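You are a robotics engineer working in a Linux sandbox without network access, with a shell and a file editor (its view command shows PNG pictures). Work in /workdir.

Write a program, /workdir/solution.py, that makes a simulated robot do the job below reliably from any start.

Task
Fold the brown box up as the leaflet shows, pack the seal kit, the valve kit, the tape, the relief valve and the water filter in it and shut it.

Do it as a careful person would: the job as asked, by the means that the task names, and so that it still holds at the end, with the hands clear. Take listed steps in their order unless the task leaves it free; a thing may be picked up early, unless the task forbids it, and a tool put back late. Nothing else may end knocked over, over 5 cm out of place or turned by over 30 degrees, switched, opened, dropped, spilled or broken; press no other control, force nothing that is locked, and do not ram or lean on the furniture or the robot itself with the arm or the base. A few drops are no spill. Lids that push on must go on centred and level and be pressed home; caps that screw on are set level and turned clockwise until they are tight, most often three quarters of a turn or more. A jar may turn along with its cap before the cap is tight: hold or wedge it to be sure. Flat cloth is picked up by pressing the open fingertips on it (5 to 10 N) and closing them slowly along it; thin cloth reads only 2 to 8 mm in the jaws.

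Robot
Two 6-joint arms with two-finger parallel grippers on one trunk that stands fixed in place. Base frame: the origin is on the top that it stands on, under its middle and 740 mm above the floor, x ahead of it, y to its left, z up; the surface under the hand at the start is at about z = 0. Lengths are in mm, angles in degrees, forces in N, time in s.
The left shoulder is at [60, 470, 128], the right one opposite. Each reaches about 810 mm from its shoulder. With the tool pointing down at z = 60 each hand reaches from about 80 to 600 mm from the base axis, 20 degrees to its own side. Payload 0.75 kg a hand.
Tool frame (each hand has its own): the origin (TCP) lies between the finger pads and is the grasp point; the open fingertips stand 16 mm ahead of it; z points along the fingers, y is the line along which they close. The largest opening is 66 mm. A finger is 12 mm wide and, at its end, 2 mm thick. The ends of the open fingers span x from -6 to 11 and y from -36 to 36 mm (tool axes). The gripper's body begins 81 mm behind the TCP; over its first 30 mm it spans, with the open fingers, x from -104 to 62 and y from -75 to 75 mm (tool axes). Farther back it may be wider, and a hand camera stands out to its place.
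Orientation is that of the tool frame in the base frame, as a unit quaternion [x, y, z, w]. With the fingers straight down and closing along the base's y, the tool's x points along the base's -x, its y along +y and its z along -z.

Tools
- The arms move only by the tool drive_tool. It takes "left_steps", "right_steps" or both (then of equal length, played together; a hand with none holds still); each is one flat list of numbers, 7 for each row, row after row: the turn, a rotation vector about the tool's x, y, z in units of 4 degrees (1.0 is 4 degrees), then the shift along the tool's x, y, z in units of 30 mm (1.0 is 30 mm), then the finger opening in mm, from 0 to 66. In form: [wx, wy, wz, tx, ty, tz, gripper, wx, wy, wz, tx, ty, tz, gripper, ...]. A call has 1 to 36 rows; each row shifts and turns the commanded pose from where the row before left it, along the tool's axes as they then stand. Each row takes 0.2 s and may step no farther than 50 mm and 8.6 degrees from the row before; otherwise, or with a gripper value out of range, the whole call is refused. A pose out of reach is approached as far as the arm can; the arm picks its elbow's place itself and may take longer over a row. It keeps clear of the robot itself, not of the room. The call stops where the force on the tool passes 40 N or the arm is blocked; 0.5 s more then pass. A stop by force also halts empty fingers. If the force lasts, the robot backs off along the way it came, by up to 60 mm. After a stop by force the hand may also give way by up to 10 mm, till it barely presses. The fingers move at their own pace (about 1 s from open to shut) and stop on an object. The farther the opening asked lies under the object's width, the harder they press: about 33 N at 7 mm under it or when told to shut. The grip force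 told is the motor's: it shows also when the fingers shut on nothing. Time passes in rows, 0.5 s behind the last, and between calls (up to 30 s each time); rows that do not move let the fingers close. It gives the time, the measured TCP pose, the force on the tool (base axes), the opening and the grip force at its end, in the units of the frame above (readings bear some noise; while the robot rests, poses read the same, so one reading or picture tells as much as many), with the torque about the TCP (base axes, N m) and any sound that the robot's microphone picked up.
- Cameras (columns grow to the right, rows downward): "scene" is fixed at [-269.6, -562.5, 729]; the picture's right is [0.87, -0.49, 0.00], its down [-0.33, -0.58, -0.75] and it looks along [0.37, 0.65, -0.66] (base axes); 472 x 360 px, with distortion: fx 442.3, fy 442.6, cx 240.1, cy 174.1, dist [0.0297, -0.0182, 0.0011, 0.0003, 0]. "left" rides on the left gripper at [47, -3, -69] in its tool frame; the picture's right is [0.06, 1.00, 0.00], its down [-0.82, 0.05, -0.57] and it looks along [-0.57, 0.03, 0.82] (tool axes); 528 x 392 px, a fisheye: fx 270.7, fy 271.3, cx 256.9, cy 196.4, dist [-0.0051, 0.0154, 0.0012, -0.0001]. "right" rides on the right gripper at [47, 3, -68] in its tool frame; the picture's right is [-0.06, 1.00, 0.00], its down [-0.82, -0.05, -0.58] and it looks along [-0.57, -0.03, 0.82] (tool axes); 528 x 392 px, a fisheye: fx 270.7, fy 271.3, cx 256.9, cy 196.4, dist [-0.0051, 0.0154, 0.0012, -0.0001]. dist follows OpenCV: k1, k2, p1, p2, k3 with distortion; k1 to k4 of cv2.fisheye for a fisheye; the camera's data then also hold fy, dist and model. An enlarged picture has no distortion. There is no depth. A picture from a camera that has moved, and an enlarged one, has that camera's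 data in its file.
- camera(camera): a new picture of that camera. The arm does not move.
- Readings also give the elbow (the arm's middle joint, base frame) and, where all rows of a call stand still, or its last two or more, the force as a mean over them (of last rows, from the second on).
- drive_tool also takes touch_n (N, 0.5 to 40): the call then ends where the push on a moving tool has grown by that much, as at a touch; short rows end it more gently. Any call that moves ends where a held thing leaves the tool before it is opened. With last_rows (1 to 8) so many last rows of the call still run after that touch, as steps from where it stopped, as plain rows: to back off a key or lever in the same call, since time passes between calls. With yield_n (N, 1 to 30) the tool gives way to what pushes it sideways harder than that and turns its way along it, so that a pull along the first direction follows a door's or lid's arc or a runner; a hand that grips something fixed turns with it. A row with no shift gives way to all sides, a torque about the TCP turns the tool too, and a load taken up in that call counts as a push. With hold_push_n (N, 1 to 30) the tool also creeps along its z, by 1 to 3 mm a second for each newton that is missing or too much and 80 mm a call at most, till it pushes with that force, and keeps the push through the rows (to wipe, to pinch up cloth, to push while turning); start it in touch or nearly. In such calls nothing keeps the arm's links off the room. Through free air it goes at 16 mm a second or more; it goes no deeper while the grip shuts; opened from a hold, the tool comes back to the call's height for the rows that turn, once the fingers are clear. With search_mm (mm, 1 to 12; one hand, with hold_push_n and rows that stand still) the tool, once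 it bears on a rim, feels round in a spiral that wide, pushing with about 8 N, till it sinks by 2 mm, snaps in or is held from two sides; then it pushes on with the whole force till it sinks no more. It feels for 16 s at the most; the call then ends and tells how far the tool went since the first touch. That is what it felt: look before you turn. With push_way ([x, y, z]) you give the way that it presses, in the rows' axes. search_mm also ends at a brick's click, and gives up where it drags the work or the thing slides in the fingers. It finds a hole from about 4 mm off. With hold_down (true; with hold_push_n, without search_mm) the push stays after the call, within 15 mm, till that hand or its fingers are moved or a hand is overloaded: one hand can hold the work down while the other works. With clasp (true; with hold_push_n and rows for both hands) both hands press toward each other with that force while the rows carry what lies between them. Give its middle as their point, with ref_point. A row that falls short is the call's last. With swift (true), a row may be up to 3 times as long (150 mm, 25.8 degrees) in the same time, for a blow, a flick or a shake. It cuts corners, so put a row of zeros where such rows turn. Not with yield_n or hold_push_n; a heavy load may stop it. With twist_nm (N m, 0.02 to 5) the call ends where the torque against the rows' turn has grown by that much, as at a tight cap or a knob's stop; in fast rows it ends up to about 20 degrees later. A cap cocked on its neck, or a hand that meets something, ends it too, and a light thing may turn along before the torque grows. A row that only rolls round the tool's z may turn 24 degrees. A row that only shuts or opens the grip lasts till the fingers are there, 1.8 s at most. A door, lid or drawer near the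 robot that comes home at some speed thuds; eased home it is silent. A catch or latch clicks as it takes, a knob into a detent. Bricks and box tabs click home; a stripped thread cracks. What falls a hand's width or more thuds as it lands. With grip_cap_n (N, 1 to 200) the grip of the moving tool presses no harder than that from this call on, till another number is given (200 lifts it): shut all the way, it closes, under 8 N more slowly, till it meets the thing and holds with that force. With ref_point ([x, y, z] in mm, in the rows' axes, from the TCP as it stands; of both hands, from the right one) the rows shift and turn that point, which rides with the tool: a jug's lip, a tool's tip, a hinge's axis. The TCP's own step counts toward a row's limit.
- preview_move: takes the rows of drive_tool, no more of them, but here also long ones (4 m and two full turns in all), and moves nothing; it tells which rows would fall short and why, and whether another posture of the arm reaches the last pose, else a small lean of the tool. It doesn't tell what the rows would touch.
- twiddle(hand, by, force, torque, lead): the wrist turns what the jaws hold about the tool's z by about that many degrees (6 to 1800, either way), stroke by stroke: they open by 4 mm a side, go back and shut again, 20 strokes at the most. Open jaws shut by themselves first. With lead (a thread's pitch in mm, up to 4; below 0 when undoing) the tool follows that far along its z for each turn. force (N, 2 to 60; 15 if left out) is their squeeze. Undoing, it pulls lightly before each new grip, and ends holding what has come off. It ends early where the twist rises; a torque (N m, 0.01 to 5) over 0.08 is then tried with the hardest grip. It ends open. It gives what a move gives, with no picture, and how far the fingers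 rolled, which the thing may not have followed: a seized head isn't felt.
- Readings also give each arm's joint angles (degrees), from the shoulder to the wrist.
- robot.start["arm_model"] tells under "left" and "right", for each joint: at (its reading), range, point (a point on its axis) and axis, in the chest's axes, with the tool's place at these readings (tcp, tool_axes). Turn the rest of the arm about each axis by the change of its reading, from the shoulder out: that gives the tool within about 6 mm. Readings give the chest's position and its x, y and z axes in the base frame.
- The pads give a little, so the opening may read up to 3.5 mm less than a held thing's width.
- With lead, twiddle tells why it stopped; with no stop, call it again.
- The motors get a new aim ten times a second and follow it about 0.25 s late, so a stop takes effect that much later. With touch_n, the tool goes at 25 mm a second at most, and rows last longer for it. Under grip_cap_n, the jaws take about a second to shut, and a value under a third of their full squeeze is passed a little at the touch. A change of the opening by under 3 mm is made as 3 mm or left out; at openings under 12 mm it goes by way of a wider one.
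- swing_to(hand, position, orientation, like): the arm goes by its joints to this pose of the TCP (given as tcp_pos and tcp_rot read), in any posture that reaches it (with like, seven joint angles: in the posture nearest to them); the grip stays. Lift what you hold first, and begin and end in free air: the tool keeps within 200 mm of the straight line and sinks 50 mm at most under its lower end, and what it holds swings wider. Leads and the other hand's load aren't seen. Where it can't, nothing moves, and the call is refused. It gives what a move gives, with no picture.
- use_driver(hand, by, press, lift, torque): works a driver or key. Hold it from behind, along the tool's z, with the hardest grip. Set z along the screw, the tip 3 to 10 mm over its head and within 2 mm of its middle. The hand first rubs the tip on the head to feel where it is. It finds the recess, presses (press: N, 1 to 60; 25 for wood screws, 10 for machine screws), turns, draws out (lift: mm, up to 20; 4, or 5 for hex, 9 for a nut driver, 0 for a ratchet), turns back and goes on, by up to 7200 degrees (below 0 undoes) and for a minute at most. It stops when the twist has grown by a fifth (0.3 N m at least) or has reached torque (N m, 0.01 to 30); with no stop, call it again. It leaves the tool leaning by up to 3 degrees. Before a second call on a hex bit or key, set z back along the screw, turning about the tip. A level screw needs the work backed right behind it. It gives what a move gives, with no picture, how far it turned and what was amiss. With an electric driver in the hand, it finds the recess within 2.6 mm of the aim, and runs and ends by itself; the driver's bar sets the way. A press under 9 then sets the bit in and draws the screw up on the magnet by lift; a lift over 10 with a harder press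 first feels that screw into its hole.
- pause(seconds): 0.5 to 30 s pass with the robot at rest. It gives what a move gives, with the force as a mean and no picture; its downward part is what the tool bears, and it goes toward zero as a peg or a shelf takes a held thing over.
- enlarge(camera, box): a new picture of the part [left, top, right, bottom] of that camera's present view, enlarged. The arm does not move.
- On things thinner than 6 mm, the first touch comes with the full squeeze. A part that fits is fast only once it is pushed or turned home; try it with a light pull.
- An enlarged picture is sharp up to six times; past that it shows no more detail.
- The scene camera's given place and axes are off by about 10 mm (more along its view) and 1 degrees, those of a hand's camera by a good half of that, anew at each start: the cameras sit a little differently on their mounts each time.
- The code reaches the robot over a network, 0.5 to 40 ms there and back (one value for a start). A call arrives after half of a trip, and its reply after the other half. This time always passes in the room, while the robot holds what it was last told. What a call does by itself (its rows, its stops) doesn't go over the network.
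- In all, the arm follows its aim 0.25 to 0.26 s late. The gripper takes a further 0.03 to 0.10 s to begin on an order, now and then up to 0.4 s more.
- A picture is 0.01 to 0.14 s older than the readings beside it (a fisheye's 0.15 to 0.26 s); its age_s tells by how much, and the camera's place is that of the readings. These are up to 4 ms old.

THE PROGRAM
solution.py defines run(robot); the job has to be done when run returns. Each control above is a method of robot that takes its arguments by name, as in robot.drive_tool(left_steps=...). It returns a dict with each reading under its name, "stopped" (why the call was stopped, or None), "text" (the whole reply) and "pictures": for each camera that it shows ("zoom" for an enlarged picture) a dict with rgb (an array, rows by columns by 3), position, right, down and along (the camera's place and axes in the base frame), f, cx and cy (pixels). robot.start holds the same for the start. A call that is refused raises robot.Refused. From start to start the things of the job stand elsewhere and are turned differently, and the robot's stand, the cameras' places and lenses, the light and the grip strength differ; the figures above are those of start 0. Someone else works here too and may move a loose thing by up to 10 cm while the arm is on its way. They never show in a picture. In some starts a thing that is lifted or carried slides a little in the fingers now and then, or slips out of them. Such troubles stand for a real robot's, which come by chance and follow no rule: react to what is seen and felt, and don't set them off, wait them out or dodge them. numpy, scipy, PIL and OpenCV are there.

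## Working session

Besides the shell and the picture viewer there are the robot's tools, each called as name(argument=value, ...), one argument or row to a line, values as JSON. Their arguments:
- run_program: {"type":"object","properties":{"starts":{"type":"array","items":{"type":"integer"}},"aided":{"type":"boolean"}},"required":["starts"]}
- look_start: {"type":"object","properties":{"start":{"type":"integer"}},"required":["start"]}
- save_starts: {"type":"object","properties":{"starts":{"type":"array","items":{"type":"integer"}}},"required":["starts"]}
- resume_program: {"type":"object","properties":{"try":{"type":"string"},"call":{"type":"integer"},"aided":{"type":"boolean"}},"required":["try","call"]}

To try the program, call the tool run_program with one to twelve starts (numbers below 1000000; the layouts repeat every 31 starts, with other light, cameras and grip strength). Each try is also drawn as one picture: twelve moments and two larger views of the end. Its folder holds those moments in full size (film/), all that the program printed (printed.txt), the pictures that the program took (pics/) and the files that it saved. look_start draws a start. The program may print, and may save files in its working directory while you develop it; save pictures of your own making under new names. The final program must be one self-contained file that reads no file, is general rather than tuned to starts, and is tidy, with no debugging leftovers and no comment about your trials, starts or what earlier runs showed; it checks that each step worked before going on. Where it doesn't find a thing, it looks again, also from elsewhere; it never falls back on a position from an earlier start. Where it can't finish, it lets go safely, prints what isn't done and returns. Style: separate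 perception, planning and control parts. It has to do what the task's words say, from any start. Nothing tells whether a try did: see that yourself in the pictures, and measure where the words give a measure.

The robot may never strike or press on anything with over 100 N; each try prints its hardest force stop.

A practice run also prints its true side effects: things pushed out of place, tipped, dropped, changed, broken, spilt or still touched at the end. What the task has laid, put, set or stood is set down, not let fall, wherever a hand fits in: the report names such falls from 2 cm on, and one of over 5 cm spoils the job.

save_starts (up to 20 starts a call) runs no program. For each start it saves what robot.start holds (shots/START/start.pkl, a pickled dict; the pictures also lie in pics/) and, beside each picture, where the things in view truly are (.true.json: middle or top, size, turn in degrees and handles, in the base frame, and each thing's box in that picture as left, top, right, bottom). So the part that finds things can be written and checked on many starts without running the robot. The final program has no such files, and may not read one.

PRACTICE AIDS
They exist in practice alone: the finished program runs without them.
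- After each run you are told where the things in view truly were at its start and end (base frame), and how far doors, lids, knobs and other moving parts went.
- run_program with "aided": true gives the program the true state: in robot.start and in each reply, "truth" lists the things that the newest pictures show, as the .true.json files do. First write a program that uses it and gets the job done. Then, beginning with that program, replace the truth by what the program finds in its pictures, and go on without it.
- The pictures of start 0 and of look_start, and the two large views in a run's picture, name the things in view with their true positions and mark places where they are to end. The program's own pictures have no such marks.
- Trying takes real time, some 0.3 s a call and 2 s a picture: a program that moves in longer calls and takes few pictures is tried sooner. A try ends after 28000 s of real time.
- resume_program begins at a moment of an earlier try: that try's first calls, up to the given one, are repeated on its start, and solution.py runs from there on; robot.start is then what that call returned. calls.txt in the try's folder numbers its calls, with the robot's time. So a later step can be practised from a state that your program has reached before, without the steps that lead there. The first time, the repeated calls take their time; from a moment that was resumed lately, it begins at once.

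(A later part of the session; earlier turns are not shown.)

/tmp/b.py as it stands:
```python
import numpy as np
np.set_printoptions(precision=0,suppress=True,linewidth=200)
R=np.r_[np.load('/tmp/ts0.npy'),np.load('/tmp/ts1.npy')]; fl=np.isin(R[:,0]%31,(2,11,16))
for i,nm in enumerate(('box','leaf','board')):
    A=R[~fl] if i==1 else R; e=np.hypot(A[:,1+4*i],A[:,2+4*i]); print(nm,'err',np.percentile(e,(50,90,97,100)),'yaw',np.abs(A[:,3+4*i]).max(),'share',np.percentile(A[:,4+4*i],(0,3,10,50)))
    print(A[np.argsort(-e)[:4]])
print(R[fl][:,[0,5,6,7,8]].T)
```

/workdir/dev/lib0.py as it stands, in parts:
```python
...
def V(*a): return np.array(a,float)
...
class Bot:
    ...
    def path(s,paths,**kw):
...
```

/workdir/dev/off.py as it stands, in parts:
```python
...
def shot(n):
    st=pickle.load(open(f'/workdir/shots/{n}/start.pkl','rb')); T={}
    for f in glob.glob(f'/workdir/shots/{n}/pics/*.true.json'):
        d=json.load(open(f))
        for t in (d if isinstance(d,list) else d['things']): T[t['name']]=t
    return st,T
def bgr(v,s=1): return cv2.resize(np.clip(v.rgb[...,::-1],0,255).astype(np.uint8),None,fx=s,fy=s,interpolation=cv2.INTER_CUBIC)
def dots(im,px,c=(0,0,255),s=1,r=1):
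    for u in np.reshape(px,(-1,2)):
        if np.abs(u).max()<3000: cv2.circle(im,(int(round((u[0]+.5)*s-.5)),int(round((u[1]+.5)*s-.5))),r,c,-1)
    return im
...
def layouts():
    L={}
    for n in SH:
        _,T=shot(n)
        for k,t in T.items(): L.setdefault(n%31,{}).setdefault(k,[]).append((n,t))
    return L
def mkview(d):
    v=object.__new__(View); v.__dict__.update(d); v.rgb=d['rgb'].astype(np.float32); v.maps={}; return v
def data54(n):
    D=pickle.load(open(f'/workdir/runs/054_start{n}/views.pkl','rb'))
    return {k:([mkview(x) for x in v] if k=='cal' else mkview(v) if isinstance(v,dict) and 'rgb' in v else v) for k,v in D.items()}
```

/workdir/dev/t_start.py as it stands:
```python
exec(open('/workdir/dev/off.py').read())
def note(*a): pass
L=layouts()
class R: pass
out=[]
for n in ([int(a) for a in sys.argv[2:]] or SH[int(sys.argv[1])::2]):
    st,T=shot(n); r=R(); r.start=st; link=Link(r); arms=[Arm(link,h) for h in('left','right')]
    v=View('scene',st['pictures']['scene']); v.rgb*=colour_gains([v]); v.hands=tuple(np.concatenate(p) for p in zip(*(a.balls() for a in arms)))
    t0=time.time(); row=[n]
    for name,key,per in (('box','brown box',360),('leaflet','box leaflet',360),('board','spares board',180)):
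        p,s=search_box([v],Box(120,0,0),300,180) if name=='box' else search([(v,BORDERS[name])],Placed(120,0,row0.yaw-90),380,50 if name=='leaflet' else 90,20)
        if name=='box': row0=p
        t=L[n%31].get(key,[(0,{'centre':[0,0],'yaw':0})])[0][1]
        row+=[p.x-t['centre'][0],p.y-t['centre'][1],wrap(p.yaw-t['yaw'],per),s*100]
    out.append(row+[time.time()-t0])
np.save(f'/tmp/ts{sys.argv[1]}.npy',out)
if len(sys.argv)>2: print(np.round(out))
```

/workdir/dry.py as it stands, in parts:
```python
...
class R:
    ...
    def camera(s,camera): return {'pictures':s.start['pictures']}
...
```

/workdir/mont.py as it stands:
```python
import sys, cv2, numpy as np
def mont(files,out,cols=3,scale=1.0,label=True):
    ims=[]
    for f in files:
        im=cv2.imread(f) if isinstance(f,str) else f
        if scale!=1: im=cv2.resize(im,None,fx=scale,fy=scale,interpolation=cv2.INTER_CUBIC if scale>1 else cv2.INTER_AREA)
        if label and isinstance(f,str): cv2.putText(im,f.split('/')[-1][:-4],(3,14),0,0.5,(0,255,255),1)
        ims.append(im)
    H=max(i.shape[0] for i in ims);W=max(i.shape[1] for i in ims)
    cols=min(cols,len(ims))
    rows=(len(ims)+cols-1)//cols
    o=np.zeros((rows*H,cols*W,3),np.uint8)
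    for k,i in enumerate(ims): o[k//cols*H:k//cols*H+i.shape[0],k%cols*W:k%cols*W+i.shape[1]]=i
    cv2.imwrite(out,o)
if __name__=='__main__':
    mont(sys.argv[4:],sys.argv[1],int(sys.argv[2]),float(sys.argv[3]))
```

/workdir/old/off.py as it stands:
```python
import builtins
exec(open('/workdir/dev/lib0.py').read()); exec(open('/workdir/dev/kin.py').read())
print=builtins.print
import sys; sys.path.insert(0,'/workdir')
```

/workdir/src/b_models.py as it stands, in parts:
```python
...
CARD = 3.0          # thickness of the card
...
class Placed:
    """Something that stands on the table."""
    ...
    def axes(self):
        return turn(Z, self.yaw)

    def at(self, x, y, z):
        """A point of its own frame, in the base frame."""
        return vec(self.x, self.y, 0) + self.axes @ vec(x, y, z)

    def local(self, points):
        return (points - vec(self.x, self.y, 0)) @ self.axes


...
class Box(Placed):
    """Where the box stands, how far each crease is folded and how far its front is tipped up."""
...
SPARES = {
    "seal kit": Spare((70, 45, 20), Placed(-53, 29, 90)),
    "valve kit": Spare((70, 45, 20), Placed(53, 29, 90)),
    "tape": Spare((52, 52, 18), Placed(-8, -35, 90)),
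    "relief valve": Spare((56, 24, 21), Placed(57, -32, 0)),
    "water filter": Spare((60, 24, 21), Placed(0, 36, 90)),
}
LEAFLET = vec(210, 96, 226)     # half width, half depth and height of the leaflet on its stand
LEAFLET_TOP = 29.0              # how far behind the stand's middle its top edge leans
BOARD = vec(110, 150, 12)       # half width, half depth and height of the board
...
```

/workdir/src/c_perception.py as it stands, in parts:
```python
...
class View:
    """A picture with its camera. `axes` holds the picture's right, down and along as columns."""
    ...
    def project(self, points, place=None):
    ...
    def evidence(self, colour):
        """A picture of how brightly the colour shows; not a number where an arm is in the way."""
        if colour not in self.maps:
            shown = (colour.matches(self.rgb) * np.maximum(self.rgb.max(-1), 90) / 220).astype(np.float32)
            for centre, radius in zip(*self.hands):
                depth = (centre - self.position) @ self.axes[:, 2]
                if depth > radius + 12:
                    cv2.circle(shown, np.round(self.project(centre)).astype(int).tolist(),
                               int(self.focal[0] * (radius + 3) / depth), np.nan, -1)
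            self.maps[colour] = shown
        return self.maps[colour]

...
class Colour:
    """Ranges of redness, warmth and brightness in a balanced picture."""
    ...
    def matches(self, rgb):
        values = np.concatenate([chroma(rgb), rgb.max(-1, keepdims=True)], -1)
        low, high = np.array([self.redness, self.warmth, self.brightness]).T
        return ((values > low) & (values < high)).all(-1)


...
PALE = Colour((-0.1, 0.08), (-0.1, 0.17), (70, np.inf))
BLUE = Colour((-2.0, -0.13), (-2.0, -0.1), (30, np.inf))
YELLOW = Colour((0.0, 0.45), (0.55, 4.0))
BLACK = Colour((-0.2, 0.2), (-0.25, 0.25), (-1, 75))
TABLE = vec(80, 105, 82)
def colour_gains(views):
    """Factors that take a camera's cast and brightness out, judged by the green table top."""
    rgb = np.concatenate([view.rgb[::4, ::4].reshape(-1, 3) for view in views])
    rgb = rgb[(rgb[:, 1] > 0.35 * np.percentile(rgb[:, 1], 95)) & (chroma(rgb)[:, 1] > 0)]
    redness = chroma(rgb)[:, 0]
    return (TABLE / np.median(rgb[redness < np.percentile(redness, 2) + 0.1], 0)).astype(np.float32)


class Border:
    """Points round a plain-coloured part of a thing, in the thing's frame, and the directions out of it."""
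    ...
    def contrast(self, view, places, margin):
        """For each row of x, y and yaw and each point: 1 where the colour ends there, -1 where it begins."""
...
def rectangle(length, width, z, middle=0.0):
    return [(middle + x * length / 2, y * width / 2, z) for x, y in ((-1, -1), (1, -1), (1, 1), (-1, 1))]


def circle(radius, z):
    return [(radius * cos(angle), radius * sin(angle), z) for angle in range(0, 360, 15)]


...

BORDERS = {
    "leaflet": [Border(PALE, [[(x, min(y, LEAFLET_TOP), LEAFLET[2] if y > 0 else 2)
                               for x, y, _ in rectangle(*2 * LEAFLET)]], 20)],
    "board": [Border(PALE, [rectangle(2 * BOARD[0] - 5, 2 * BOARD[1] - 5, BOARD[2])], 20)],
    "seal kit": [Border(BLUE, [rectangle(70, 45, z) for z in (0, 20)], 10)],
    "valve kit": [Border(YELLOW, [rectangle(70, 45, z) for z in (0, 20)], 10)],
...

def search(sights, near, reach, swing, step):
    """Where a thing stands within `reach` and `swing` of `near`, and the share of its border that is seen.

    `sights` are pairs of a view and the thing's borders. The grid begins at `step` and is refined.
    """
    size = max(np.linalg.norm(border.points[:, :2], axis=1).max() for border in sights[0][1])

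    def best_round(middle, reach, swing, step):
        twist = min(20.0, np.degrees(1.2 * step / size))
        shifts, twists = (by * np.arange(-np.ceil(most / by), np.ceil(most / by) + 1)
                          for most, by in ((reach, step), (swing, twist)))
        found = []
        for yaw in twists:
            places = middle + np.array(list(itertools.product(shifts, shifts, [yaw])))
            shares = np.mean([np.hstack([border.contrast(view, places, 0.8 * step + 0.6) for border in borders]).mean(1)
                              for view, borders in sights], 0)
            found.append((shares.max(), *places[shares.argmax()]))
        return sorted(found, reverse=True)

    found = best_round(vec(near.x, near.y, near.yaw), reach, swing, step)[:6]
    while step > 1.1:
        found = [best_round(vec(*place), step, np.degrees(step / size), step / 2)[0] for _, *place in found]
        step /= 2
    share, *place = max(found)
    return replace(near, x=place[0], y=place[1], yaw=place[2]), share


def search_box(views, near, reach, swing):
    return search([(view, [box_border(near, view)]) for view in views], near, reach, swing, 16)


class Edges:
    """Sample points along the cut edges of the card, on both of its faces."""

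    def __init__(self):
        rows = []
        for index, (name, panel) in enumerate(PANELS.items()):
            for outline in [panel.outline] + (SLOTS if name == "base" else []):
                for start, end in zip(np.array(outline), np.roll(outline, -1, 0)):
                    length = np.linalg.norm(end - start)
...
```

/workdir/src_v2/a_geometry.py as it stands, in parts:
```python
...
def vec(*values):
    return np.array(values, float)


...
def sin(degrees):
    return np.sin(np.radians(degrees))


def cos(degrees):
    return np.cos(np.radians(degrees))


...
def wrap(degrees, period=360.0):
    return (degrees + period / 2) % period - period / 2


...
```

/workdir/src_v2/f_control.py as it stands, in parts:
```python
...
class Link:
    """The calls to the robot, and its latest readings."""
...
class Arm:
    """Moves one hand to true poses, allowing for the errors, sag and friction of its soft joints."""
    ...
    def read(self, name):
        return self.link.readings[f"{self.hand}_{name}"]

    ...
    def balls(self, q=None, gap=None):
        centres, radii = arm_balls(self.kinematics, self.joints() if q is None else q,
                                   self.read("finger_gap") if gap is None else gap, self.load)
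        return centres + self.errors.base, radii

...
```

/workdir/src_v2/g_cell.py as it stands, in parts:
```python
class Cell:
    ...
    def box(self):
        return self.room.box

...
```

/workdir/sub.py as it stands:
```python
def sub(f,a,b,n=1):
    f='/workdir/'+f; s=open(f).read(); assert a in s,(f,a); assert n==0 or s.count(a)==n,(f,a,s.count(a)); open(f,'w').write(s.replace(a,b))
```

```bash
cd /workdir && cat > dev/t_sp.py <<'EOF'
exec(open('/workdir/dev/off.py').read())
L=layouts(); np.set_printoptions(precision=0)
for n in (37,41,42,43,52,56):
    D=data54(n); T=D['T']; b=T['brown box']; box=Box(*D['box'][:3]); tb=Box(*b['centre'][:2],b['yaw'])
    def true(name):
        t=T.get(name) or L[n%31].get(name,[(0,{'centre':[0,0,0],'yaw':0})])[0][1]
        return Placed(*box.at(*tb.local(vec(*t['centre'])))[:2],t['yaw']+wrap(box.yaw-tb.yaw)+(90 if name in('relief valve','water filter') else 0))
    def err(p,s,t,per=180):
        d=t.local(p.at(0,0,0)); return f"({d[0]:.0f} {d[1]:.0f} {wrap(p.yaw-t.yaw,per):.0f} |{100*s:.0f})"
    vs=D['cal']+[v for v in D.values() if isinstance(v,View)]
    for c in ('left','right','scene'):
        g=colour_gains([v for v in D['cal']+[D['scene']] if v.camera==c])
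        for v in vs:
            if v.camera==c: v.rgb*=g
    print(n,*[err(*search([(v,BORDERS[k]) for v in views],replace(true(nm),x=true(nm).x+13,y=true(nm).y-9),40,6,10),true(nm)) for k,nm in(('leaflet','box leaflet'),('board','spares board')) for views in([D['scene']],D['cal']+[D['scene']])])
    bo=true('spares board')
    def up(v):
        w=mkview(v.__dict__); w.position=v.position-12*Z; return w
    for name in SPARES:
        t0=time.time()
        print('   ',name[:6],*[err(*search([(up(v),BORDERS[name])],bo,200,0 if name=='tape' else 180,6),true(name),.01 if name=='tape' else 180) for v in (D['zoom'],D[name],D['rest'])],round(time.time()-t0))
EOF
python3 dev/t_sp.py
```

```text
37 (0 0 -1 |40) (-17 -7 -2 |10) (1 -3 -1 |58) (-22 -15 -1 |9)
    seal k (-3 0 -1 |67) (-2 -0 -1 |57) (-2 2 0 |53) 4
    valve  (-3 1 -1 |62) (-1 -1 -1 |62) (-136 -160 -66 |0) 4
    tape (1 -3 0 |94) (-0 -2 -0 |87) (-1 -2 -0 |87) 0
    relief (-1 -1 -10 |40) (1 -2 3 |47) (-10 86 83 |19) 3
    water  (-1 2 2 |52) (-3 -2 7 |55) (1 2 0 |75) 2
41 (2 -1 -0 |46) (0 -1 -1 |18) (-2 -4 -0 |68) (-2 -8 -0 |9)
    seal k (-3 1 0 |65) (-2 0 -1 |49) (-2 1 -0 |58) 4
    valve  (-3 1 1 |71) (-2 -1 -1 |48) (-110 -185 -66 |0) 4
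    tape (-1 -4 0 |90) (-1 -2 0 |83) (0 -1 0 |84) 0
    relief (-2 1 7 |54) (-5 0 2 |51) (-114 248 2 |18) 3
    water  (-3 4 2 |62) (9 -6 -88 |40) (1 1 -2 |82) 2
42 (12 -40 -9 |9) (20 -49 -8 |1) (-0 -4 -1 |76) (28 -13 -1 |8)
    seal k (-4 0 -1 |60) (-4 2 0 |52) (-2 0 0 |44) 4
    valve  (-5 1 -1 |66) (-5 2 0 |49) (-9 -14 37 |21) 4
    tape (-0 -4 0 |91) (-0 -3 0 |89) (-0 -3 0 |77) 0
    relief (-5 0 2 |52) (-7 0 -0 |47) (-132 -1 4 |26) 3
    water  (-3 6 -2 |73) (1 4 -3 |48) (68 99 19 |27) 2
43 (-1 -1 0 |59) (5 -11 0 |11) (-1 0 0 |80) (-1 -13 0 |8)
    seal k (-1 -0 0 |61) (0 -2 1 |52) (1 0 2 |59) 4
    valve  (-1 0 1 |69) (-1 -1 -1 |59) (85 -16 4 |16) 4
    tape (1 -1 -0 |93) (-1 -0 0 |93) (-1 1 -0 |90) 0
    relief (3 -2 -0 |53) (-2 -0 -0 |56) (2 -2 5 |42) 3
    water  (5 -3 -0 |48) (3 -1 -0 |55) (2 -1 0 |71) 2
52 (0 -1 0 |53) (-18 2 1 |16) (-0 -1 -1 |59) (-12 4 1 |10)
    seal k (2 0 -2 |45) (1 2 -0 |46) (-1 2 4 |53) 4
    valve  (-0 0 -1 |56) (0 -0 0 |44) (-109 -186 -66 |0) 4
    tape (-1 -2 0 |96) (-1 -0 -0 |93) (-2 -0 0 |84) 0
    relief (-1 -0 2 |41) (5 -0 2 |43) (-120 210 22 |14) 3
    water  (-1 2 0 |78) (-2 -0 0 |61) (3 0 -0 |74) 2
56 (-0 -1 -0 |50) (9 -17 -1 |8) (-2 -0 0 |85) (-2 -0 0 |8)
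    seal k (-1 1 2 |62) (-2 1 -0 |46) (-3 -4 3 |38) 4
    valve  (-1 1 0 |69) (-4 -0 -1 |53) (-136 -160 -66 |0) 4
    tape (1 -2 -0 |93) (-0 -2 -0 |91) (1 -2 0 |84) 0
    relief (2 -0 -0 |52) (-4 -2 5 |44) (100 55 -14 |14) 3
    water  (2 -1 5 |53) (2 1 -2 |51) (0 2 -2 |73) 2
```

```bash
cd /workdir && cat > /tmp/a.py <<'EOF'
exec(open('/workdir/dev/off.py').read())
L=layouts(); ims=[]; im2=[]
for n in (37,41,42,43,52,56):
    D=data54(n); v=D['water filter']; g=colour_gains([w for w in D['cal'] if w.camera==v.camera]); v.rgb*=g
    ims.append(bgr(v,2)[80:400,370:690]); v=D['relief valve']; v.rgb*=g; im2.append(bgr(v,2)[80:400,370:690])
R=np.r_[np.load('/tmp/ts0.npy'),np.load('/tmp/ts1.npy')]; ims+=im2
for n in (107,25,110,158):
    st,T=shot(n); v=View('scene',st['pictures']['scene']); v.rgb*=colour_gains([v]); t=L[n%31]['box leaflet'][0][1]; r=R[R[:,0]==n][0]
    le=Placed(t['centre'][0]+r[5],t['centre'][1]+r[6],t['yaw']+r[7]); ims.append(dots(bgr(v),v.project(BORDERS['leaflet'][0].points@le.axes.T+le.at(0,0,0)),r=2)[:320,:320])
mont(ims,'/tmp/m.png',6,.9)
print([(k,D['T'][k]['size'],D['T'][k]['centre'][2]) for k in SPARES])
EOF
python3 /tmp/a.py
```

```text
[('seal kit', [70.0, 45.0, 20.0], 22.0), ('valve kit', [70.0, 45.0, 20.0], 22.0), ('tape', [52.0, 52.0, 18.0], 21.0), ('relief valve', [24.0, 56.0, 21.0], 23.0), ('water filter', [24.0, 60.0, 21.0], 23.0)]
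```

View /tmp/m.png

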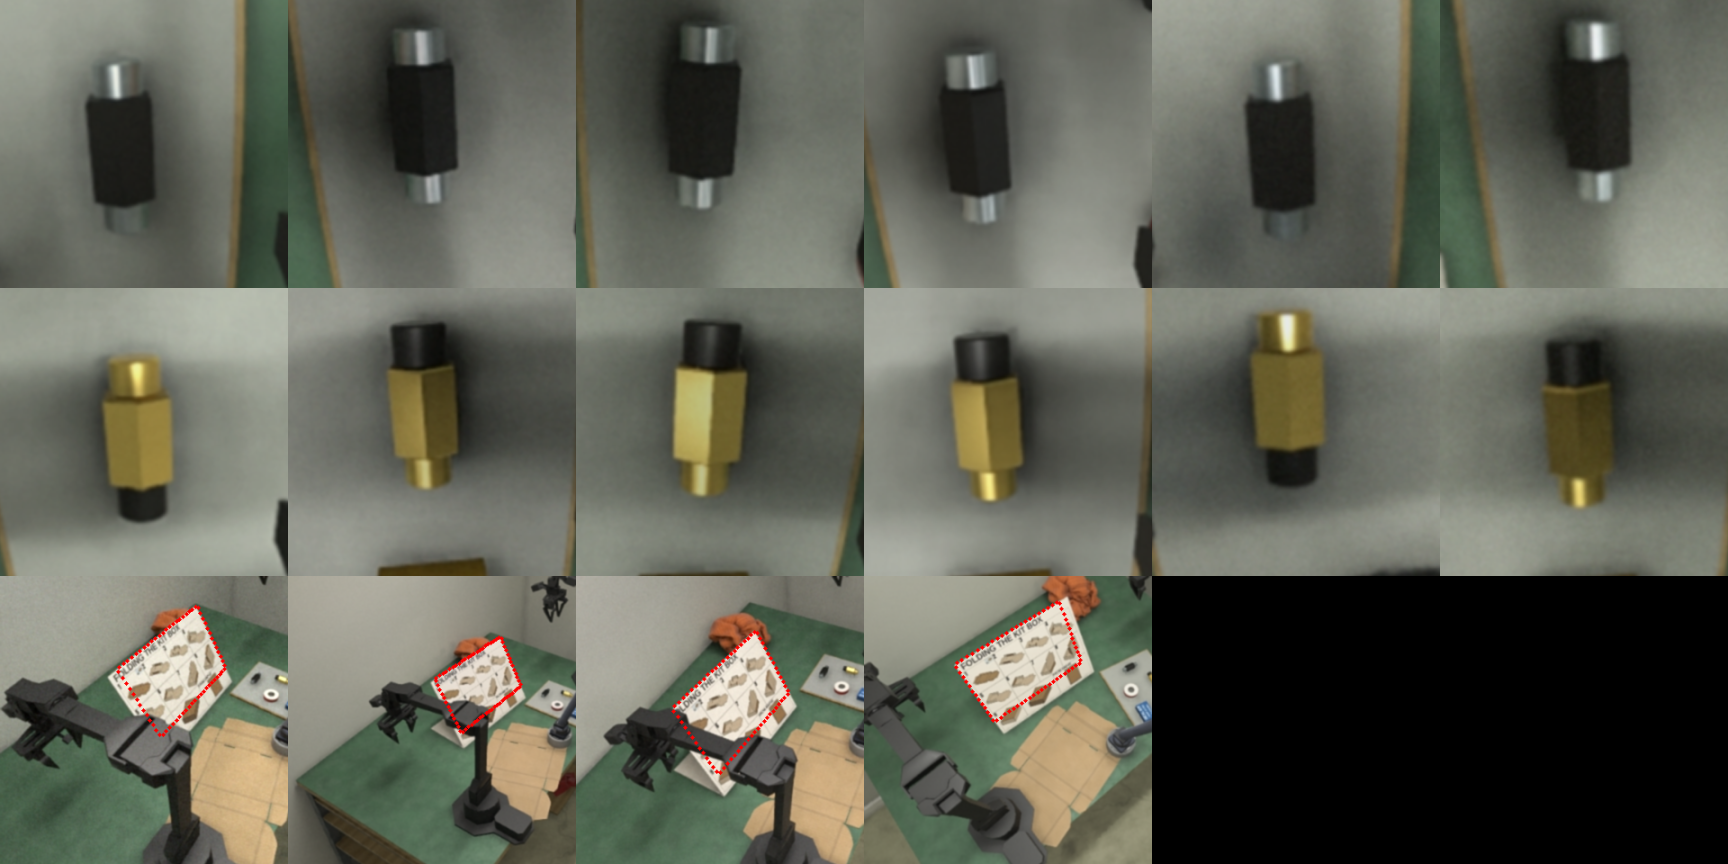

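```bash
cd /workdir && cat > /tmp/ed.py <<'EOF'
import sys; sys.path.insert(0,'/workdir')
from sub import sub
f='src/c_perception.py'
sub(f,'''            shown = (colour.matches(self.rgb) * np.maximum(self.rgb.max(-1), 90) / 220).astype(np.float32)
''','''            strength = 0.7 * np.abs(np.log((self.rgb.max(-1) + 6) / (100 if colour == BLACK else 25)))
            shown = (colour.matches(self.rgb) * strength).astype(np.float32)
''')
sub(f,'how brightly the colour','how strongly the colour')
sub(f,'BLACK = Colour((-0.2, 0.2), (-0.25, 0.25), (-1, 75))','BLACK = Colour((-0.17, 0.2), (-0.25, 0.25), (-1, 94))')
sub(f,'BLUE = Colour','PAPER = Colour((-0.1, 0.5), (-0.1, 0.8))\nBLUE = Colour')
s=open('/workdir/'+f).read(); a=s.index('BORDERS = {'); b=s.index('def search(sights')
s=s[:a]+'''def prism(start, end, radius):
    return [(x, radius * cos(angle), 10.5 + radius * sin(angle)) for x in (start, end) for angle in range(0, 360, 60)]


LEAFLET_BORDER = Border(PAPER, [[(x, min(y, LEAFLET_TOP), LEAFLET[2] if y > 0 else 2)
                                 for x, y, _ in rectangle(*2 * LEAFLET)]], 20)
BOARD_BORDER = Border(PALE, [rectangle(2 * BOARD[0] - 5, 2 * BOARD[1] - 5, BOARD[2])], 20)
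KIT = rectangle(70, 45, 0) + rectangle(70, 45, 20)
LOOKS = {       # for each spare its convex parts: colour, corners and whether it is a hole
    "seal kit": [(BLUE, KIT, False)],
    "valve kit": [(YELLOW, KIT, False)],
    "tape": [(PALE, circle(25.5, 18), False), (PALE, circle(12.5, 18), True)],
    "relief valve": [(YELLOW, prism(-15, 17, 12) + prism(17, 28, 8), False), (BLACK, prism(-28, -17, 9.5), False)],
    "water filter": [(BLACK, prism(-18, 18, 12), False)],
}


def spare_borders(name, level, place=None, view=None):
    """The silhouettes of a spare that lies at this height: as the view has them, or else from above."""
    borders = []
    for colour, corners, hole in LOOKS[name]:
        corners = np.array(corners, float) + level * Z
        if view:
            flat = view.project(corners @ place.axes.T + place.at(0, 0, 0))
        else:
            flat, corners[:, 2] = corners[:, :2], corners[:, 2].mean()
        hull = cv2.convexHull(flat.astype(np.float32), returnPoints=False)[:, 0]
        borders.append(Border(colour, [corners[hull]], 7 if name == "tape" else 4, hole))
    return borders


'''+s[b:]
s=s.replace('''class Edges:''','''def search_spare(views, name, near, reach, level):
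    """Where a spare lies in the view that shows it best, and the share of its border that is seen."""
    found, swing = [], 0 if name == "tape" else 180
    for view in views:
        place, _ = search([(view, spare_borders(name, level))], near, reach, swing, 7)
        found.append(search([(view, spare_borders(name, level, place, view))], place, 6, swing / 10, 3))
    return max(found, key=lambda pair: pair[1])


class Edges:''')
s=s.replace("step, np.degrees(step / size), step / 2)[0]","step, min(swing, np.degrees(step / size)), step / 2)[0]\n                ")
open('/workdir/'+f,'w').write(s)
sub('dev/t_start.py',"BORDERS[name]","[LEAFLET_BORDER if name=='leaflet' else BOARD_BORDER]")
sub('dev/t_sp.py',"BORDERS[k]","[k]")
sub('dev/t_sp.py',"(('leaflet','box leaflet'),('board','spares board')) for views in([D['scene']],D['cal']+[D['scene']])","((LEAFLET_BORDER,'box leaflet'),(BOARD_BORDER,'spares board')) for views in([D['scene']],[D['rest'],D['scene']])")
sub('dev/t_sp.py',"search([(up(v),BORDERS[name])],bo,200,0 if name=='tape' else 180,6)","search_spare([v],name,bo,200,12)")
EOF
python3 /tmp/ed.py; python3 dev/t_sp.py;  (OMP_NUM_THREADS=1 python3 dev/t_start.py 0 & OMP_NUM_THREADS=1 python3 dev/t_start.py 1; wait); python3 /tmp/b.py | sed -n '1p;6,11p;16,20p'
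```

```text
37 (-2 1 -2 |44) (-3 2 -1 |41) (-0 -3 -1 |71) (0 -3 -1 |59)
    seal k (-3 1 -1 |95) (-2 0 -1 |82) (-3 2 -1 |80) 3
    valve  (-2 0 0 |97) (-2 0 -0 |80) (-148 -171 -35 |0) 3
    tape (1 -3 0 |92) (-0 -2 0 |91) (-1 -2 0 |86) 0
    relief (-5 -3 4 |47) (-2 -2 3 |48) (65 59 2 |17) 2
    water  (-2 3 0 |70) (-1 1 -0 |72) (-1 2 -0 |76) 1
41 (2 -1 -0 |50) (2 -0 -0 |47) (-2 -4 -0 |83) (0 -3 -0 |54)
    seal k (-3 0 -1 |96) (-3 1 0 |92) (-2 1 -1 |79) 3
    valve  (-4 1 -0 |95) (-3 0 -1 |82) (-121 -197 -35 |0) 3
    tape (-1 -4 0 |88) (-0 -2 0 |89) (0 -1 0 |84) 0
    relief (-0 2 1 |55) (-4 2 -5 |57) (65 61 -1 |17) 2
    water  (0 5 2 |73) (0 2 -0 |69) (-0 2 -0 |72) 1
42 (27 -39 11 |14) (-30 -36 -12 |7) (-0 -4 -1 |87) (1 -3 -0 |63)
    seal k (-4 0 -1 |97) (-4 1 -1 |90) (-4 0 -0 |66) 2
    valve  (-5 1 -0 |91) (-6 1 -1 |91) (-3 -13 29 |22) 2
    tape (-1 -4 0 |89) (0 -3 0 |94) (0 -3 0 |79) 0
    relief (-8 -0 1 |48) (-7 1 -5 |53) (-128 -11 42 |24) 2
    water  (1 6 0 |72) (-0 4 -0 |75) (214 -35 77 |32) 1
43 (-0 -1 0 |64) (-1 0 1 |62) (-1 1 0 |93) (0 1 0 |66)
    seal k (-0 0 0 |94) (-1 -0 1 |87) (1 1 0 |81) 3
    valve  (-1 0 2 |96) (-2 -1 -0 |87) (99 -32 -86 |26) 3
    tape (1 -1 0 |87) (-1 -1 0 |95) (-0 1 0 |85) 0
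    relief (-1 -1 4 |44) (-2 1 -3 |56) (1 -2 5 |50) 2
    water  (190 210 -77 |40) (-0 -0 0 |64) (-1 -1 1 |60) 1
52 (-0 -1 0 |58) (-1 -1 0 |50) (-0 -1 -1 |67) (-0 -1 -1 |56)
    seal k (-0 0 -2 |70) (-0 0 -1 |89) (-1 3 0 |69) 3
    valve  (-1 -0 -0 |83) (-1 0 -1 |80) (-120 -198 -35 |0) 3
    tape (-1 -2 0 |94) (-1 -1 0 |96) (-2 -0 0 |79) 0
    relief (-3 -3 8 |42) (1 2 -2 |49) (-138 212 -78 |17) 2
    water  (-0 2 0 |80) (-1 -0 -0 |73) (1 -0 0 |63) 1
56 (-0 -1 -0 |57) (-0 -2 -0 |55) (-2 -0 0 |96) (-2 -1 -0 |54)
    seal k (-1 0 -0 |87) (-3 1 0 |84) (-2 1 -2 |56) 3
    valve  (-1 1 1 |90) (-4 1 0 |83) (-147 -171 -35 |0) 3
    tape (1 -2 0 |87) (-1 -2 0 |93) (1 -2 0 |79) 0
    relief (-4 1 -4 |55) (-5 2 -4 |53) (-101 236 89 |12) 2
    water  (-1 2 3 |71) (0 0 3 |66) (-1 2 0 |62) 1
box err [18. 31. 42. 66.] yaw 1.917886270164928 share [26. 33. 41. 59.]
leaf err [ 24.  85. 177. 436.] yaw 32.372245688992535 share [19. 27. 40. 52.]
[[ 121.   -8.   12.    1.   57. -431.   63.   32.   19.   -6.   11.    0.   96.    3.]
 [ 161.   -5.  -12.    1.   64. -409.  -41.    5.   21.   -3.  -10.   -1.   56.    3.]
 [  26.  -13.   35.    1.   28. -337.   66.  -15.   22.    3.   30.    1.   50.    3.]
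 [ 107.   14.  -16.   -0.   46.   88.  -99.    1.   42.   13.  -18.   -0.   70.    3.]]
board err [19. 34. 46. 75.] yaw 1.5568256756971692 share [44. 47. 50. 75.]
[[   2.   16.  109.  135.  157.  171.  197.  219.  233.   11.  104.  126.  140.  166.  188.  202.  228.]
 [-193. -218. -190. -208. -184. -199. -205. -177. -186. -202. -192. -184. -194. -196. -193. -225. -188.]
 [ -18.  -19.  -44.  -16.   -6.  -24.    6.  -48.   -9.   14.    2.   -6.  -19.   22.   -1.  -16.   11.]
 [  89.   95.   96.   90.   90.   96.   87.   90.   96.   89.   88.   88.   95.   88.   88.   96.   88.]
 [  57.   46.   56.   41.   57.   55.   46.   46.   62.   47.   45.   53.   46.   58.   49.   51.   61.]]
```

```bash
cd /workdir && cat > /tmp/a.py <<'EOF'
exec(open('/workdir/dev/off.py').read())
L=layouts(); ims=[]
class R0: pass
def draw(im,v,B,p,m,s):
    c=B.contrast(v,vec(p.x,p.y,p.yaw)[None],m)[0]; px=v.project(B.points@p.axes.T+p.at(0,0,0))
    dots(im,px[c>.5],(0,255,0),s,2); dots(im,px[c<=.5],(0,0,255),s,2); return im
for n in (37,41,42,52):
    D=data54(n); v=D['relief valve']; v.rgb*=colour_gains([w for w in D['cal'] if w.camera==v.camera]); t=D['T']['relief valve']
    p,s=search_spare([v],'relief valve',Placed(*t['centre'][:2],0),30,12); im=bgr(v,3)
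    for B in spare_borders('relief valve',12,p,v): draw(im,v,B,p,1.2,3)
    ims.append(im[170:530,560:1032])
R=np.r_[np.load('/tmp/ts0.npy'),np.load('/tmp/ts1.npy')]
print([int(r[0]) for r in R if np.hypot(r[5]-r[1],r[6]-r[2])>35 and r[0]%31 not in(2,11,16)])
for n in (107,121,161,26):
    st,T=shot(n); v=View('scene',st['pictures']['scene']); v.rgb*=colour_gains([v]); t=L[n%31]['box leaflet'][0][1]; r=R[R[:,0]==n][0]
    r0=R0(); r0.start=st; link=Link(r0); v.hands=tuple(np.concatenate(p) for p in zip(*(Arm(link,h).balls() for h in('left','right'))))
    p,s=search([(v,[LEAFLET_BORDER])],Placed(t['centre'][0]+r[1],t['centre'][1]+r[2],t['yaw']),20,3,10); print(n,p,s)
    im=bgr(v); e=v.evidence(PAPER); im[np.isnan(e)]=(120,0,0); im[e==0]//=3
    ims.append(draw(im,v,LEAFLET_BORDER,p,4,1))
mont(ims,'/tmp/m.png',4,.95)
EOF
python3 /tmp/a.py
```

```text
[10, 24, 26, 107, 111, 117, 121, 127, 139, 143, 149, 151, 161, 3, 17, 25, 110, 118, 122, 134, 138, 158, 164]
107 Placed(x=np.float64(403.375), y=np.float64(30.25), yaw=np.float64(-90.68925150358946)) 0.39717796
121 Placed(x=np.float64(422.0), y=np.float64(129.375), yaw=np.float64(-74.62461077698012)) 0.4750787
161 Placed(x=np.float64(449.25), y=np.float64(63.75), yaw=np.float64(-85.62461077698012)) 0.33764753
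26 Placed(x=np.float64(458.875), y=np.float64(100.625), yaw=np.float64(-81.18769461150994)) 0.42014974
```

View /tmp/m.png

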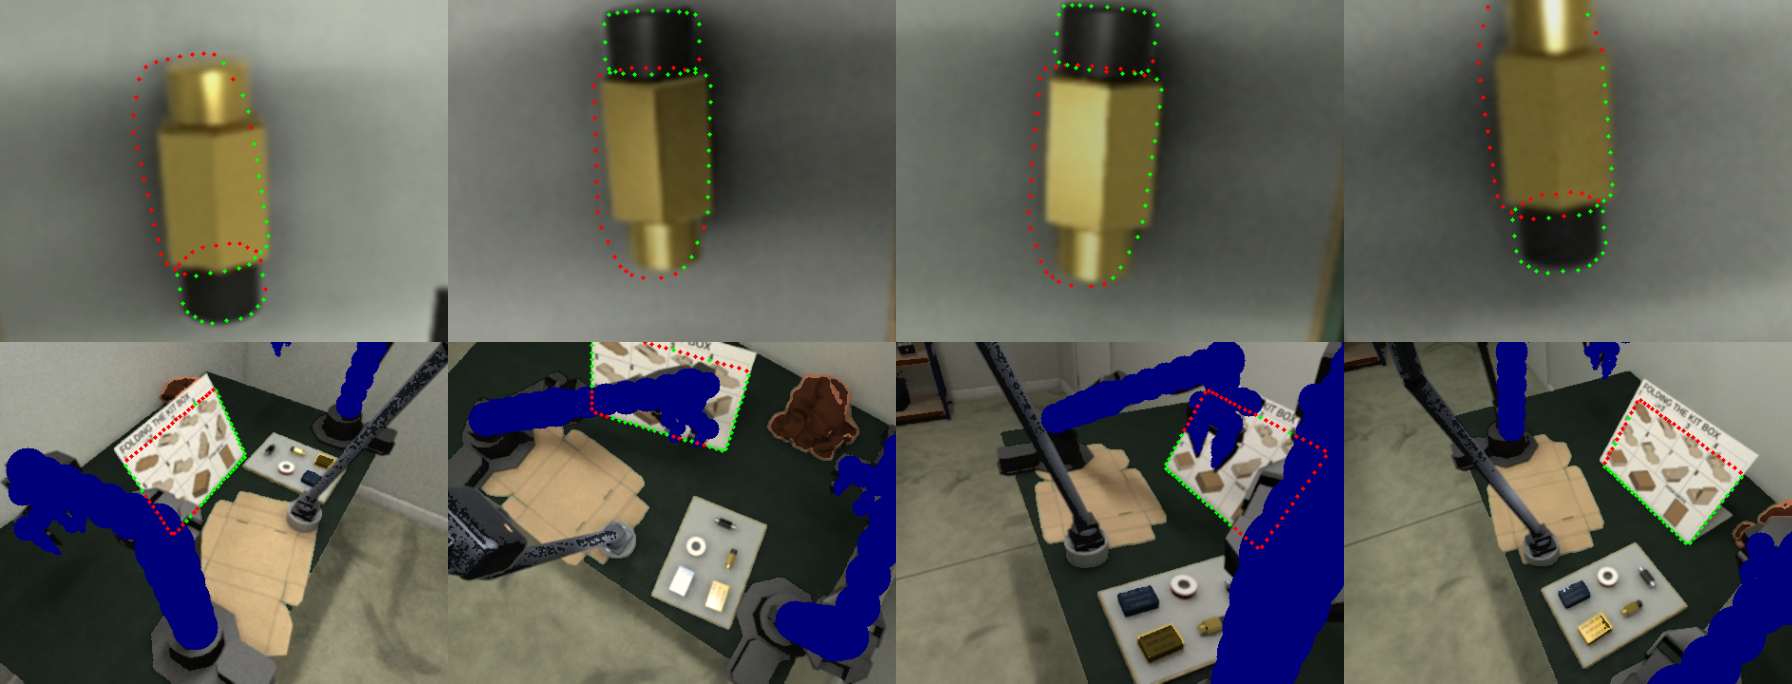

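```bash
cd /workdir && cat > /tmp/ed.py <<'EOF'
import sys; sys.path.insert(0,'/workdir')
from sub import sub
sub('src/b_models.py','vec(210, 96, 226)','vec(210, 96, 262)'); sub('src/b_models.py','LEAFLET_TOP = 29.0','LEAFLET_TOP = 52.0')
sub('src/c_perception.py','prism(-15, 17, 12) + prism(17, 28, 8), False), (BLACK, prism(-28, -17, 9.5)','prism(-11, 17, 11.5), False), (BLACK, prism(-28, -19, 9)')
sub('src/c_perception.py','prism(-18, 18, 12)','prism(-17, 17, 11.5)')
sub('dev/t_start.py',"Placed(120,0,row0.yaw-90),380,50 if name=='leaflet' else 90,20)","*((Placed(*row0.at(350,-110,0)[:2],row0.yaw-90),240,50) if name=='leaflet' else (Placed(120,0,0),380,90)),20)")
EOF
python3 /tmp/ed.py; python3 dev/t_sp.py | grep -v -E "kit|seal|valve |tape";  (OMP_NUM_THREADS=1 python3 dev/t_start.py 0 & OMP_NUM_THREADS=1 python3 dev/t_start.py 1; wait); python3 /tmp/b.py | sed -n '6,10p;16,20p'
```

```text
37 (-2 3 -1 |44) (-4 3 -1 |39) (-0 -3 -1 |71) (0 -3 -1 |59)
    relief (-3 -2 -0 |60) (-1 -0 -2 |65) (65 58 4 |20) 2
    water  (-2 3 1 |69) (-2 1 -2 |92) (1 2 -1 |86) 1
41 (2 3 -1 |54) (1 0 -0 |46) (-2 -4 -0 |83) (0 -3 -0 |54)
    relief (-3 2 2 |70) (-2 1 1 |64) (65 40 1 |23) 2
    water  (1 5 0 |79) (1 2 0 |91) (0 2 -1 |89) 1
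42 (13 -60 -4 |8) (51 11 -2 |5) (-0 -4 -1 |87) (1 -3 -0 |63)
    relief (-3 1 -2 |69) (-6 1 -1 |60) (-135 -11 -84 |27) 2
    water  (-0 6 2 |77) (-0 4 2 |88) (42 92 12 |29) 1
43 (-1 -0 1 |61) (-2 0 1 |58) (-1 1 0 |93) (0 1 0 |66)
    relief (-1 -1 3 |61) (-1 -1 1 |67) (2 -1 4 |47) 2
    water  (188 211 -73 |40) (2 0 -1 |83) (0 -1 -1 |71) 1
52 (0 1 -1 |56) (-0 1 0 |46) (-0 -1 -1 |67) (-0 -1 -1 |56)
    relief (-0 -0 1 |69) (3 0 1 |72) (92 65 79 |17) 2
    water  (-2 2 1 |85) (-1 -0 1 |89) (1 -0 2 |76) 1
56 (-1 0 -1 |52) (-1 -2 0 |49) (-2 -0 0 |96) (-2 -1 -0 |54)
    relief (-2 -0 -3 |68) (-3 1 -1 |58) (-152 239 61 |20) 2
    water  (-0 1 3 |77) (2 1 3 |80) (0 2 2 |73) 1
leaf err [20. 36. 48. 71.] yaw 3.5282574546559147 share [32. 36. 40. 52.]
[[118. -65. -14.  -1.  39. -67. -23.  -3.  41. -73. -15.  -1.  82.   3.]
 [103. -19. -43.   1.  29. -38. -51.  -2.  45. -22. -37.  -1.  47.   3.]
 [132.  41.  17.  -1.  59.  46.  20.   1.  36.  37.  13.  -1.  83.   3.]
 [114. -42.  22.   0.  52. -42.  22.  -2.  68. -39.  28.   0.  50.   3.]]
[[   2.   16.  109.  135.  157.  171.  197.  219.  233.   11.  104.  126.  140.  166.  188.  202.  228.]
 [-194. -217. -191. -206. -183. -199. -205. -177. -186. -203. -193. -184. -203. -197. -193. -227. -188.]
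 [ -18.  -19.  -45.  -15.   -7.  -24.    6.  -48.   -9.   14.    5.   -6.  -20.   23.   -1.  -15.   12.]
 [  89.   95.   96.   91.   90.   96.   87.   90.   96.   90.   88.   89.   94.   88.   88.   95.   88.]
 [  69.   46.   50.   36.   63.   46.   45.   46.   61.   37.   44.   52.   37.   59.   44.   47.   60.]]
```

```bash
cd /workdir
grep -h calib runs/05[1-4]_*/out.txt runs/045*/out.txt | cut -c1-100; cat > dev/t_loc.py <<'EOF'
exec(open('/workdir/dev/off.py').read())
rng=np.random.default_rng(0)
for run in sys.argv[1:]:
    _,P=pickle.load(open(f'/workdir/runs/{run}/log.pkl','rb')); V=[mkview(p[0]) for p in P]
    for c in('left','right','scene'):
        vs=[v for v in V if v.camera==c]; g=colour_gains(vs[:5])
        for v in vs: v.rgb*=g
    out=[]
    for i in range(2,len(P)):
        if [v.camera for v in V[i-2:i+1]]!=['left','right','scene'] or P[i][4]-P[i-2][4]!=2: continue
        b=Box(*P[i][1]); vs=V[i-2:i+1]; t0=time.time()
        own,s0=search_box(vs,b,0,0); far,s1=search_box(vs,b,110,35)
        a=rng.uniform(0,360); r=rng.uniform(20,100); wrong=replace(b,x=b.x+r*cos(a),y=b.y+r*sin(a),yaw=b.yaw+rng.uniform(-30,30))
        _,s2=search_box(vs,wrong,0,0); f,s3=search_box(vs,wrong,110,35)
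        d=lambda p,q:f"{np.hypot(p.x-q.x,p.y-q.y):.0f}/{abs(p.yaw-q.yaw):.0f}"
        out.append(f"#{P[i][4]} own {d(own,b)} {100*s0:.0f} far {d(far,own)} {100*s1:.0f} | {100*s2:.0f} {d(f,own)} {100*s3:.0f}")
    print(run,round(time.time()-t0,1)); print(*out,sep='\n')
EOF
(OMP_NUM_THREADS=1 python3 dev/t_loc.py 045_start17 053_start17 > /tmp/o1 2>&1 & OMP_NUM_THREADS=1 python3 dev/t_loc.py 045_start4 049_start17 > /tmp/o2 2>&1; wait); paste /tmp/o1 /tmp/o2 | expand -t 48
```

```text
calib [157, 208, 118, 151, 135, 159, 94, 145, 132, 73] 0.18
calib [206, 99, 98, 115, 133, 198, 139, 184, 121, 182] 0.18
calib [107, 119, 99, 161, 87, 129, 157, 170, 27, 141] 0.17
calib [127, 53, 111, 131, 64, 127, 48, 122, 149, 204] 0.19
EXC misses:687 < robust_fit:545 < fit_arm_errors:693 < calibrate:1444 < setup:2006 < exp:2058 < run:
calib [186, 248, 119, 189, 163, 200, 121, 56, 126, 166] 0.23
calib [140, 90, 79, 43, 159, 148, 100, 158, 60, 127] 0.2
EXC misses:687 < robust_fit:545 < fit_arm_errors:693 < calibrate:1444 < setup:2006 < exp:2058 < run:
calib [58, 31, 133, 138, 179, 165, 42, 106, 58, 148] 0.22
calib [127, 199, 134, 141, 161, 197, 168, 231, 182, 224] 0.21
calib [61, 44, 149, 204, 95, 218, 139, 190, 100, 187] 0.26
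045_start17 0.7                                 045_start4 0.8
#39 own 1/0 28 far 0/0 28 | 4 0/0 28            #36 own 2/0 25 far 0/0 25 | 3 1/0 25
#47 own 3/0 18 far 1/1 23 | 3 1/1 23            #44 own 2/0 19 far 0/1 22 | 3 1/1 22
#55 own 5/0 17 far 4/1 24 | 4 4/1 24            #52 own 1/0 24 far 0/0 24 | 3 1/0 24
#63 own 2/0 21 far 1/1 26 | 1 1/1 26            #65 own 1/0 21 far 0/0 21 | 1 0/0 19
#76 own 1/0 21 far 0/0 21 | 4 1/0 21            #78 own 3/0 32 far 1/0 33 | 4 2/0 32
#89 own 2/0 31 far 0/0 32 | 2 2/0 29            #85 own 2/0 28 far 0/0 28 | 1 0/0 28
#96 own 2/0 17 far 1/0 19 | 3 1/0 20            #93 own 3/0 23 far 0/0 23 | 2 2/0 17
#104 own 3/0 16 far 0/0 17 | 3 3/0 17           #101 own 2/0 25 far 0/0 26 | 3 0/0 26
#112 own 2/0 18 far 1/1 19 | 3 2/0 19           #114 own 1/0 21 far 1/0 21 | 2 1/0 20
#125 own 2/0 14 far 1/0 14 | 2 3/0 15           #130 own 6/0 9 far 12/5 30 | 4 12/5 31
#141 own 4/0 7 far 11/4 24 | 4 10/4 21          #145 own 1/0 31 far 0/0 31 | 5 1/0 28
#156 own 2/0 24 far 1/0 28 | 4 1/0 26           #160 own 1/0 31 far 0/0 31 | 4 1/0 31
#171 own 2/0 22 far 0/0 23 | 2 0/0 21           #175 own 4/0 24 far 0/1 31 | 3 0/1 32
#187 own 1/0 25 far 0/0 26 | 4 0/0 22           #183 own 1/0 24 far 0/0 24 | 3 0/0 25
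#198 own 1/0 33 far 0/0 33 | 5 0/0 32           #191 own 1/0 15 far 1/0 16 | 4 2/0 16
#204 own 1/0 25 far 0/0 25 | 4 1/0 25           #199 own 2/0 18 far 0/0 18 | 4 1/0 18
#212 own 1/0 20 far 0/0 21 | 1 0/0 20           #207 own 1/0 16 far 1/0 16 | 5 11/0 13
#220 own 1/0 25 far 0/0 25 | 2 0/0 25           #220 own 3/0 20 far 1/1 31 | 4 1/1 23
#228 own 5/0 18 far 0/0 18 | 7 1/0 18           #228 own 1/0 13 far 0/0 13 | 9 3/0 12
#241 own 8/0 23 far 3/1 31 | 6 3/1 30           #246 own 4/0 31 far 1/1 32 | 5 1/1 31
#249 own 1/0 16 far 0/0 16 | 3 0/0 16           #261 own 12/0 8 far 92/43 9 | 5 90/42 10
#265 own 1/0 30 far 0/0 31 | 4 0/0 31           #279 own 8/0 9 far 5/2 12 | 6 5/2 11
#280 own 2/0 12 far 0/0 12 | 5 21/1 13          #297 own 11/0 12 far 3/2 14 | 6 4/3 13
#297 own 5/0 12 far 1/1 13 | 4 5/2 11           #310 own 2/0 10 far 1/1 11 | 4 1/2 10
#316 own 12/0 15 far 2/1 17 | 4 3/2 18          049_start17 0.8
#329 own 5/0 14 far 1/0 15 | 4 2/0 14           #265 own 1/0 28 far 0/0 28 | 2 0/0 25
053_start17 0.5                                 #282 own 6/0 18 far 1/1 18 | 6 6/0 16
#413 own 2/0 30 far 0/0 30 | 6 0/0 29           #289 own 1/0 23 far 0/0 23 | 4 0/0 23
#429 own 3/0 22 far 1/2 25 | 6 1/2 26           #308 own 2/0 19 far 0/0 20 | 2 0/0 20
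                                                #329 own 5/0 24 far 2/1 26 | 4 2/1 23
                                                #342 own 4/0 15 far 0/0 15 | 4 2/1 15
```

```bash
cd /workdir && cat > /tmp/a.py <<'EOF'
exec(open('/workdir/dev/off.py').read())
L=layouts()
for n in (37,41,42,43,52,56):
    T=data54(n)['T']; print(n,[(k,round(np.linalg.norm(vec(*T[k]['centre'])-L[n%31][k][0][1]['centre']))) for k in list(SPARES)+['brown box'] if k in L[n%31] and np.linalg.norm(vec(*T[k]['centre'])-L[n%31][k][0][1]['centre'])>2],end=' ')
_,P=pickle.load(open('/workdir/runs/051_start17/log.pkl','rb')); V=[mkview(p[0]) for p in P]
for c in('left','right','scene'):
    vs=[v for v in V if v.camera==c]
    if vs:
        g=colour_gains(vs)
        for v in vs: v.rgb*=g
print([(v.camera[0],p[4]) for v,p in zip(V,P)]); ims=[]
R=[(v,p) for v,p in zip(V,P) if v.camera=='right'][-10:]
for (v,p),name in zip(R[1::2],SPARES):
    b=Box(*p[1]); ims.append(bgr(v)); row=[]
    for nm in SPARES:
        f,s=search_spare([v],nm,b,110,CARD); row.append(f"{nm[:4]} {b.local(f.at(0,0,0))[:2].round()} {100*s:.0f}")
    print(*row,sep=' | ')
mont(ims,'/tmp/m.png',3,1)
EOF
python3 /tmp/a.py
```

```text
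37 [] 41 [] 42 [] 43 [] 52 [] 56 [] [('l', 263), ('r', 264), ('s', 265), ('l', 280), ('r', 281), ('s', 282), ('l', 287), ('r', 288), ('s', 289), ('l', 305), ('r', 306), ('s', 307), ('l', 325), ('r', 326), ('s', 327), ('l', 338), ('r', 339), ('s', 340), ('r', 346), ('r', 355), ('r', 359), ('r', 368), ('r', 372), ('r', 381), ('r', 385), ('r', 394), ('r', 398), ('r', 407), ('l', 411), ('r', 412), ('s', 413), ('s', 417), ('s', 419), ('l', 424), ('r', 425), ('s', 426), ('s', 428), ('s', 430), ('s', 432), ('s', 434), ('s', 437), ('s', 439)]
seal [-57.  30.] 69 | valv [54. 29.] 76 | tape [118.  87.] 9 | reli [41. 10.] 40 | wate [-39.  18.] 33
seal [-55.  34.] 52 | valv [57. 30.] 54 | tape [ -7. -32.] 90 | reli [75.  7.] 39 | wate [ -5. -26.] 30
seal [-144. -125.] 0 | valv [56. 35.] 92 | tape [ -6. -31.] 48 | reli [ 63. -31.] 60 | wate [ 71. -39.] 25
seal [-57.  34.] 75 | valv [56. 32.] 84 | tape [-7.  7.] 13 | reli [45.  7.] 39 | wate [-0. 47.] 88
seal [-53. -32.] 45 | valv [ 58. -34.] 66 | tape [-53. -43.] 27 | reli [ 72. -52.] 42 | wate [-58.  -7.] 58
```

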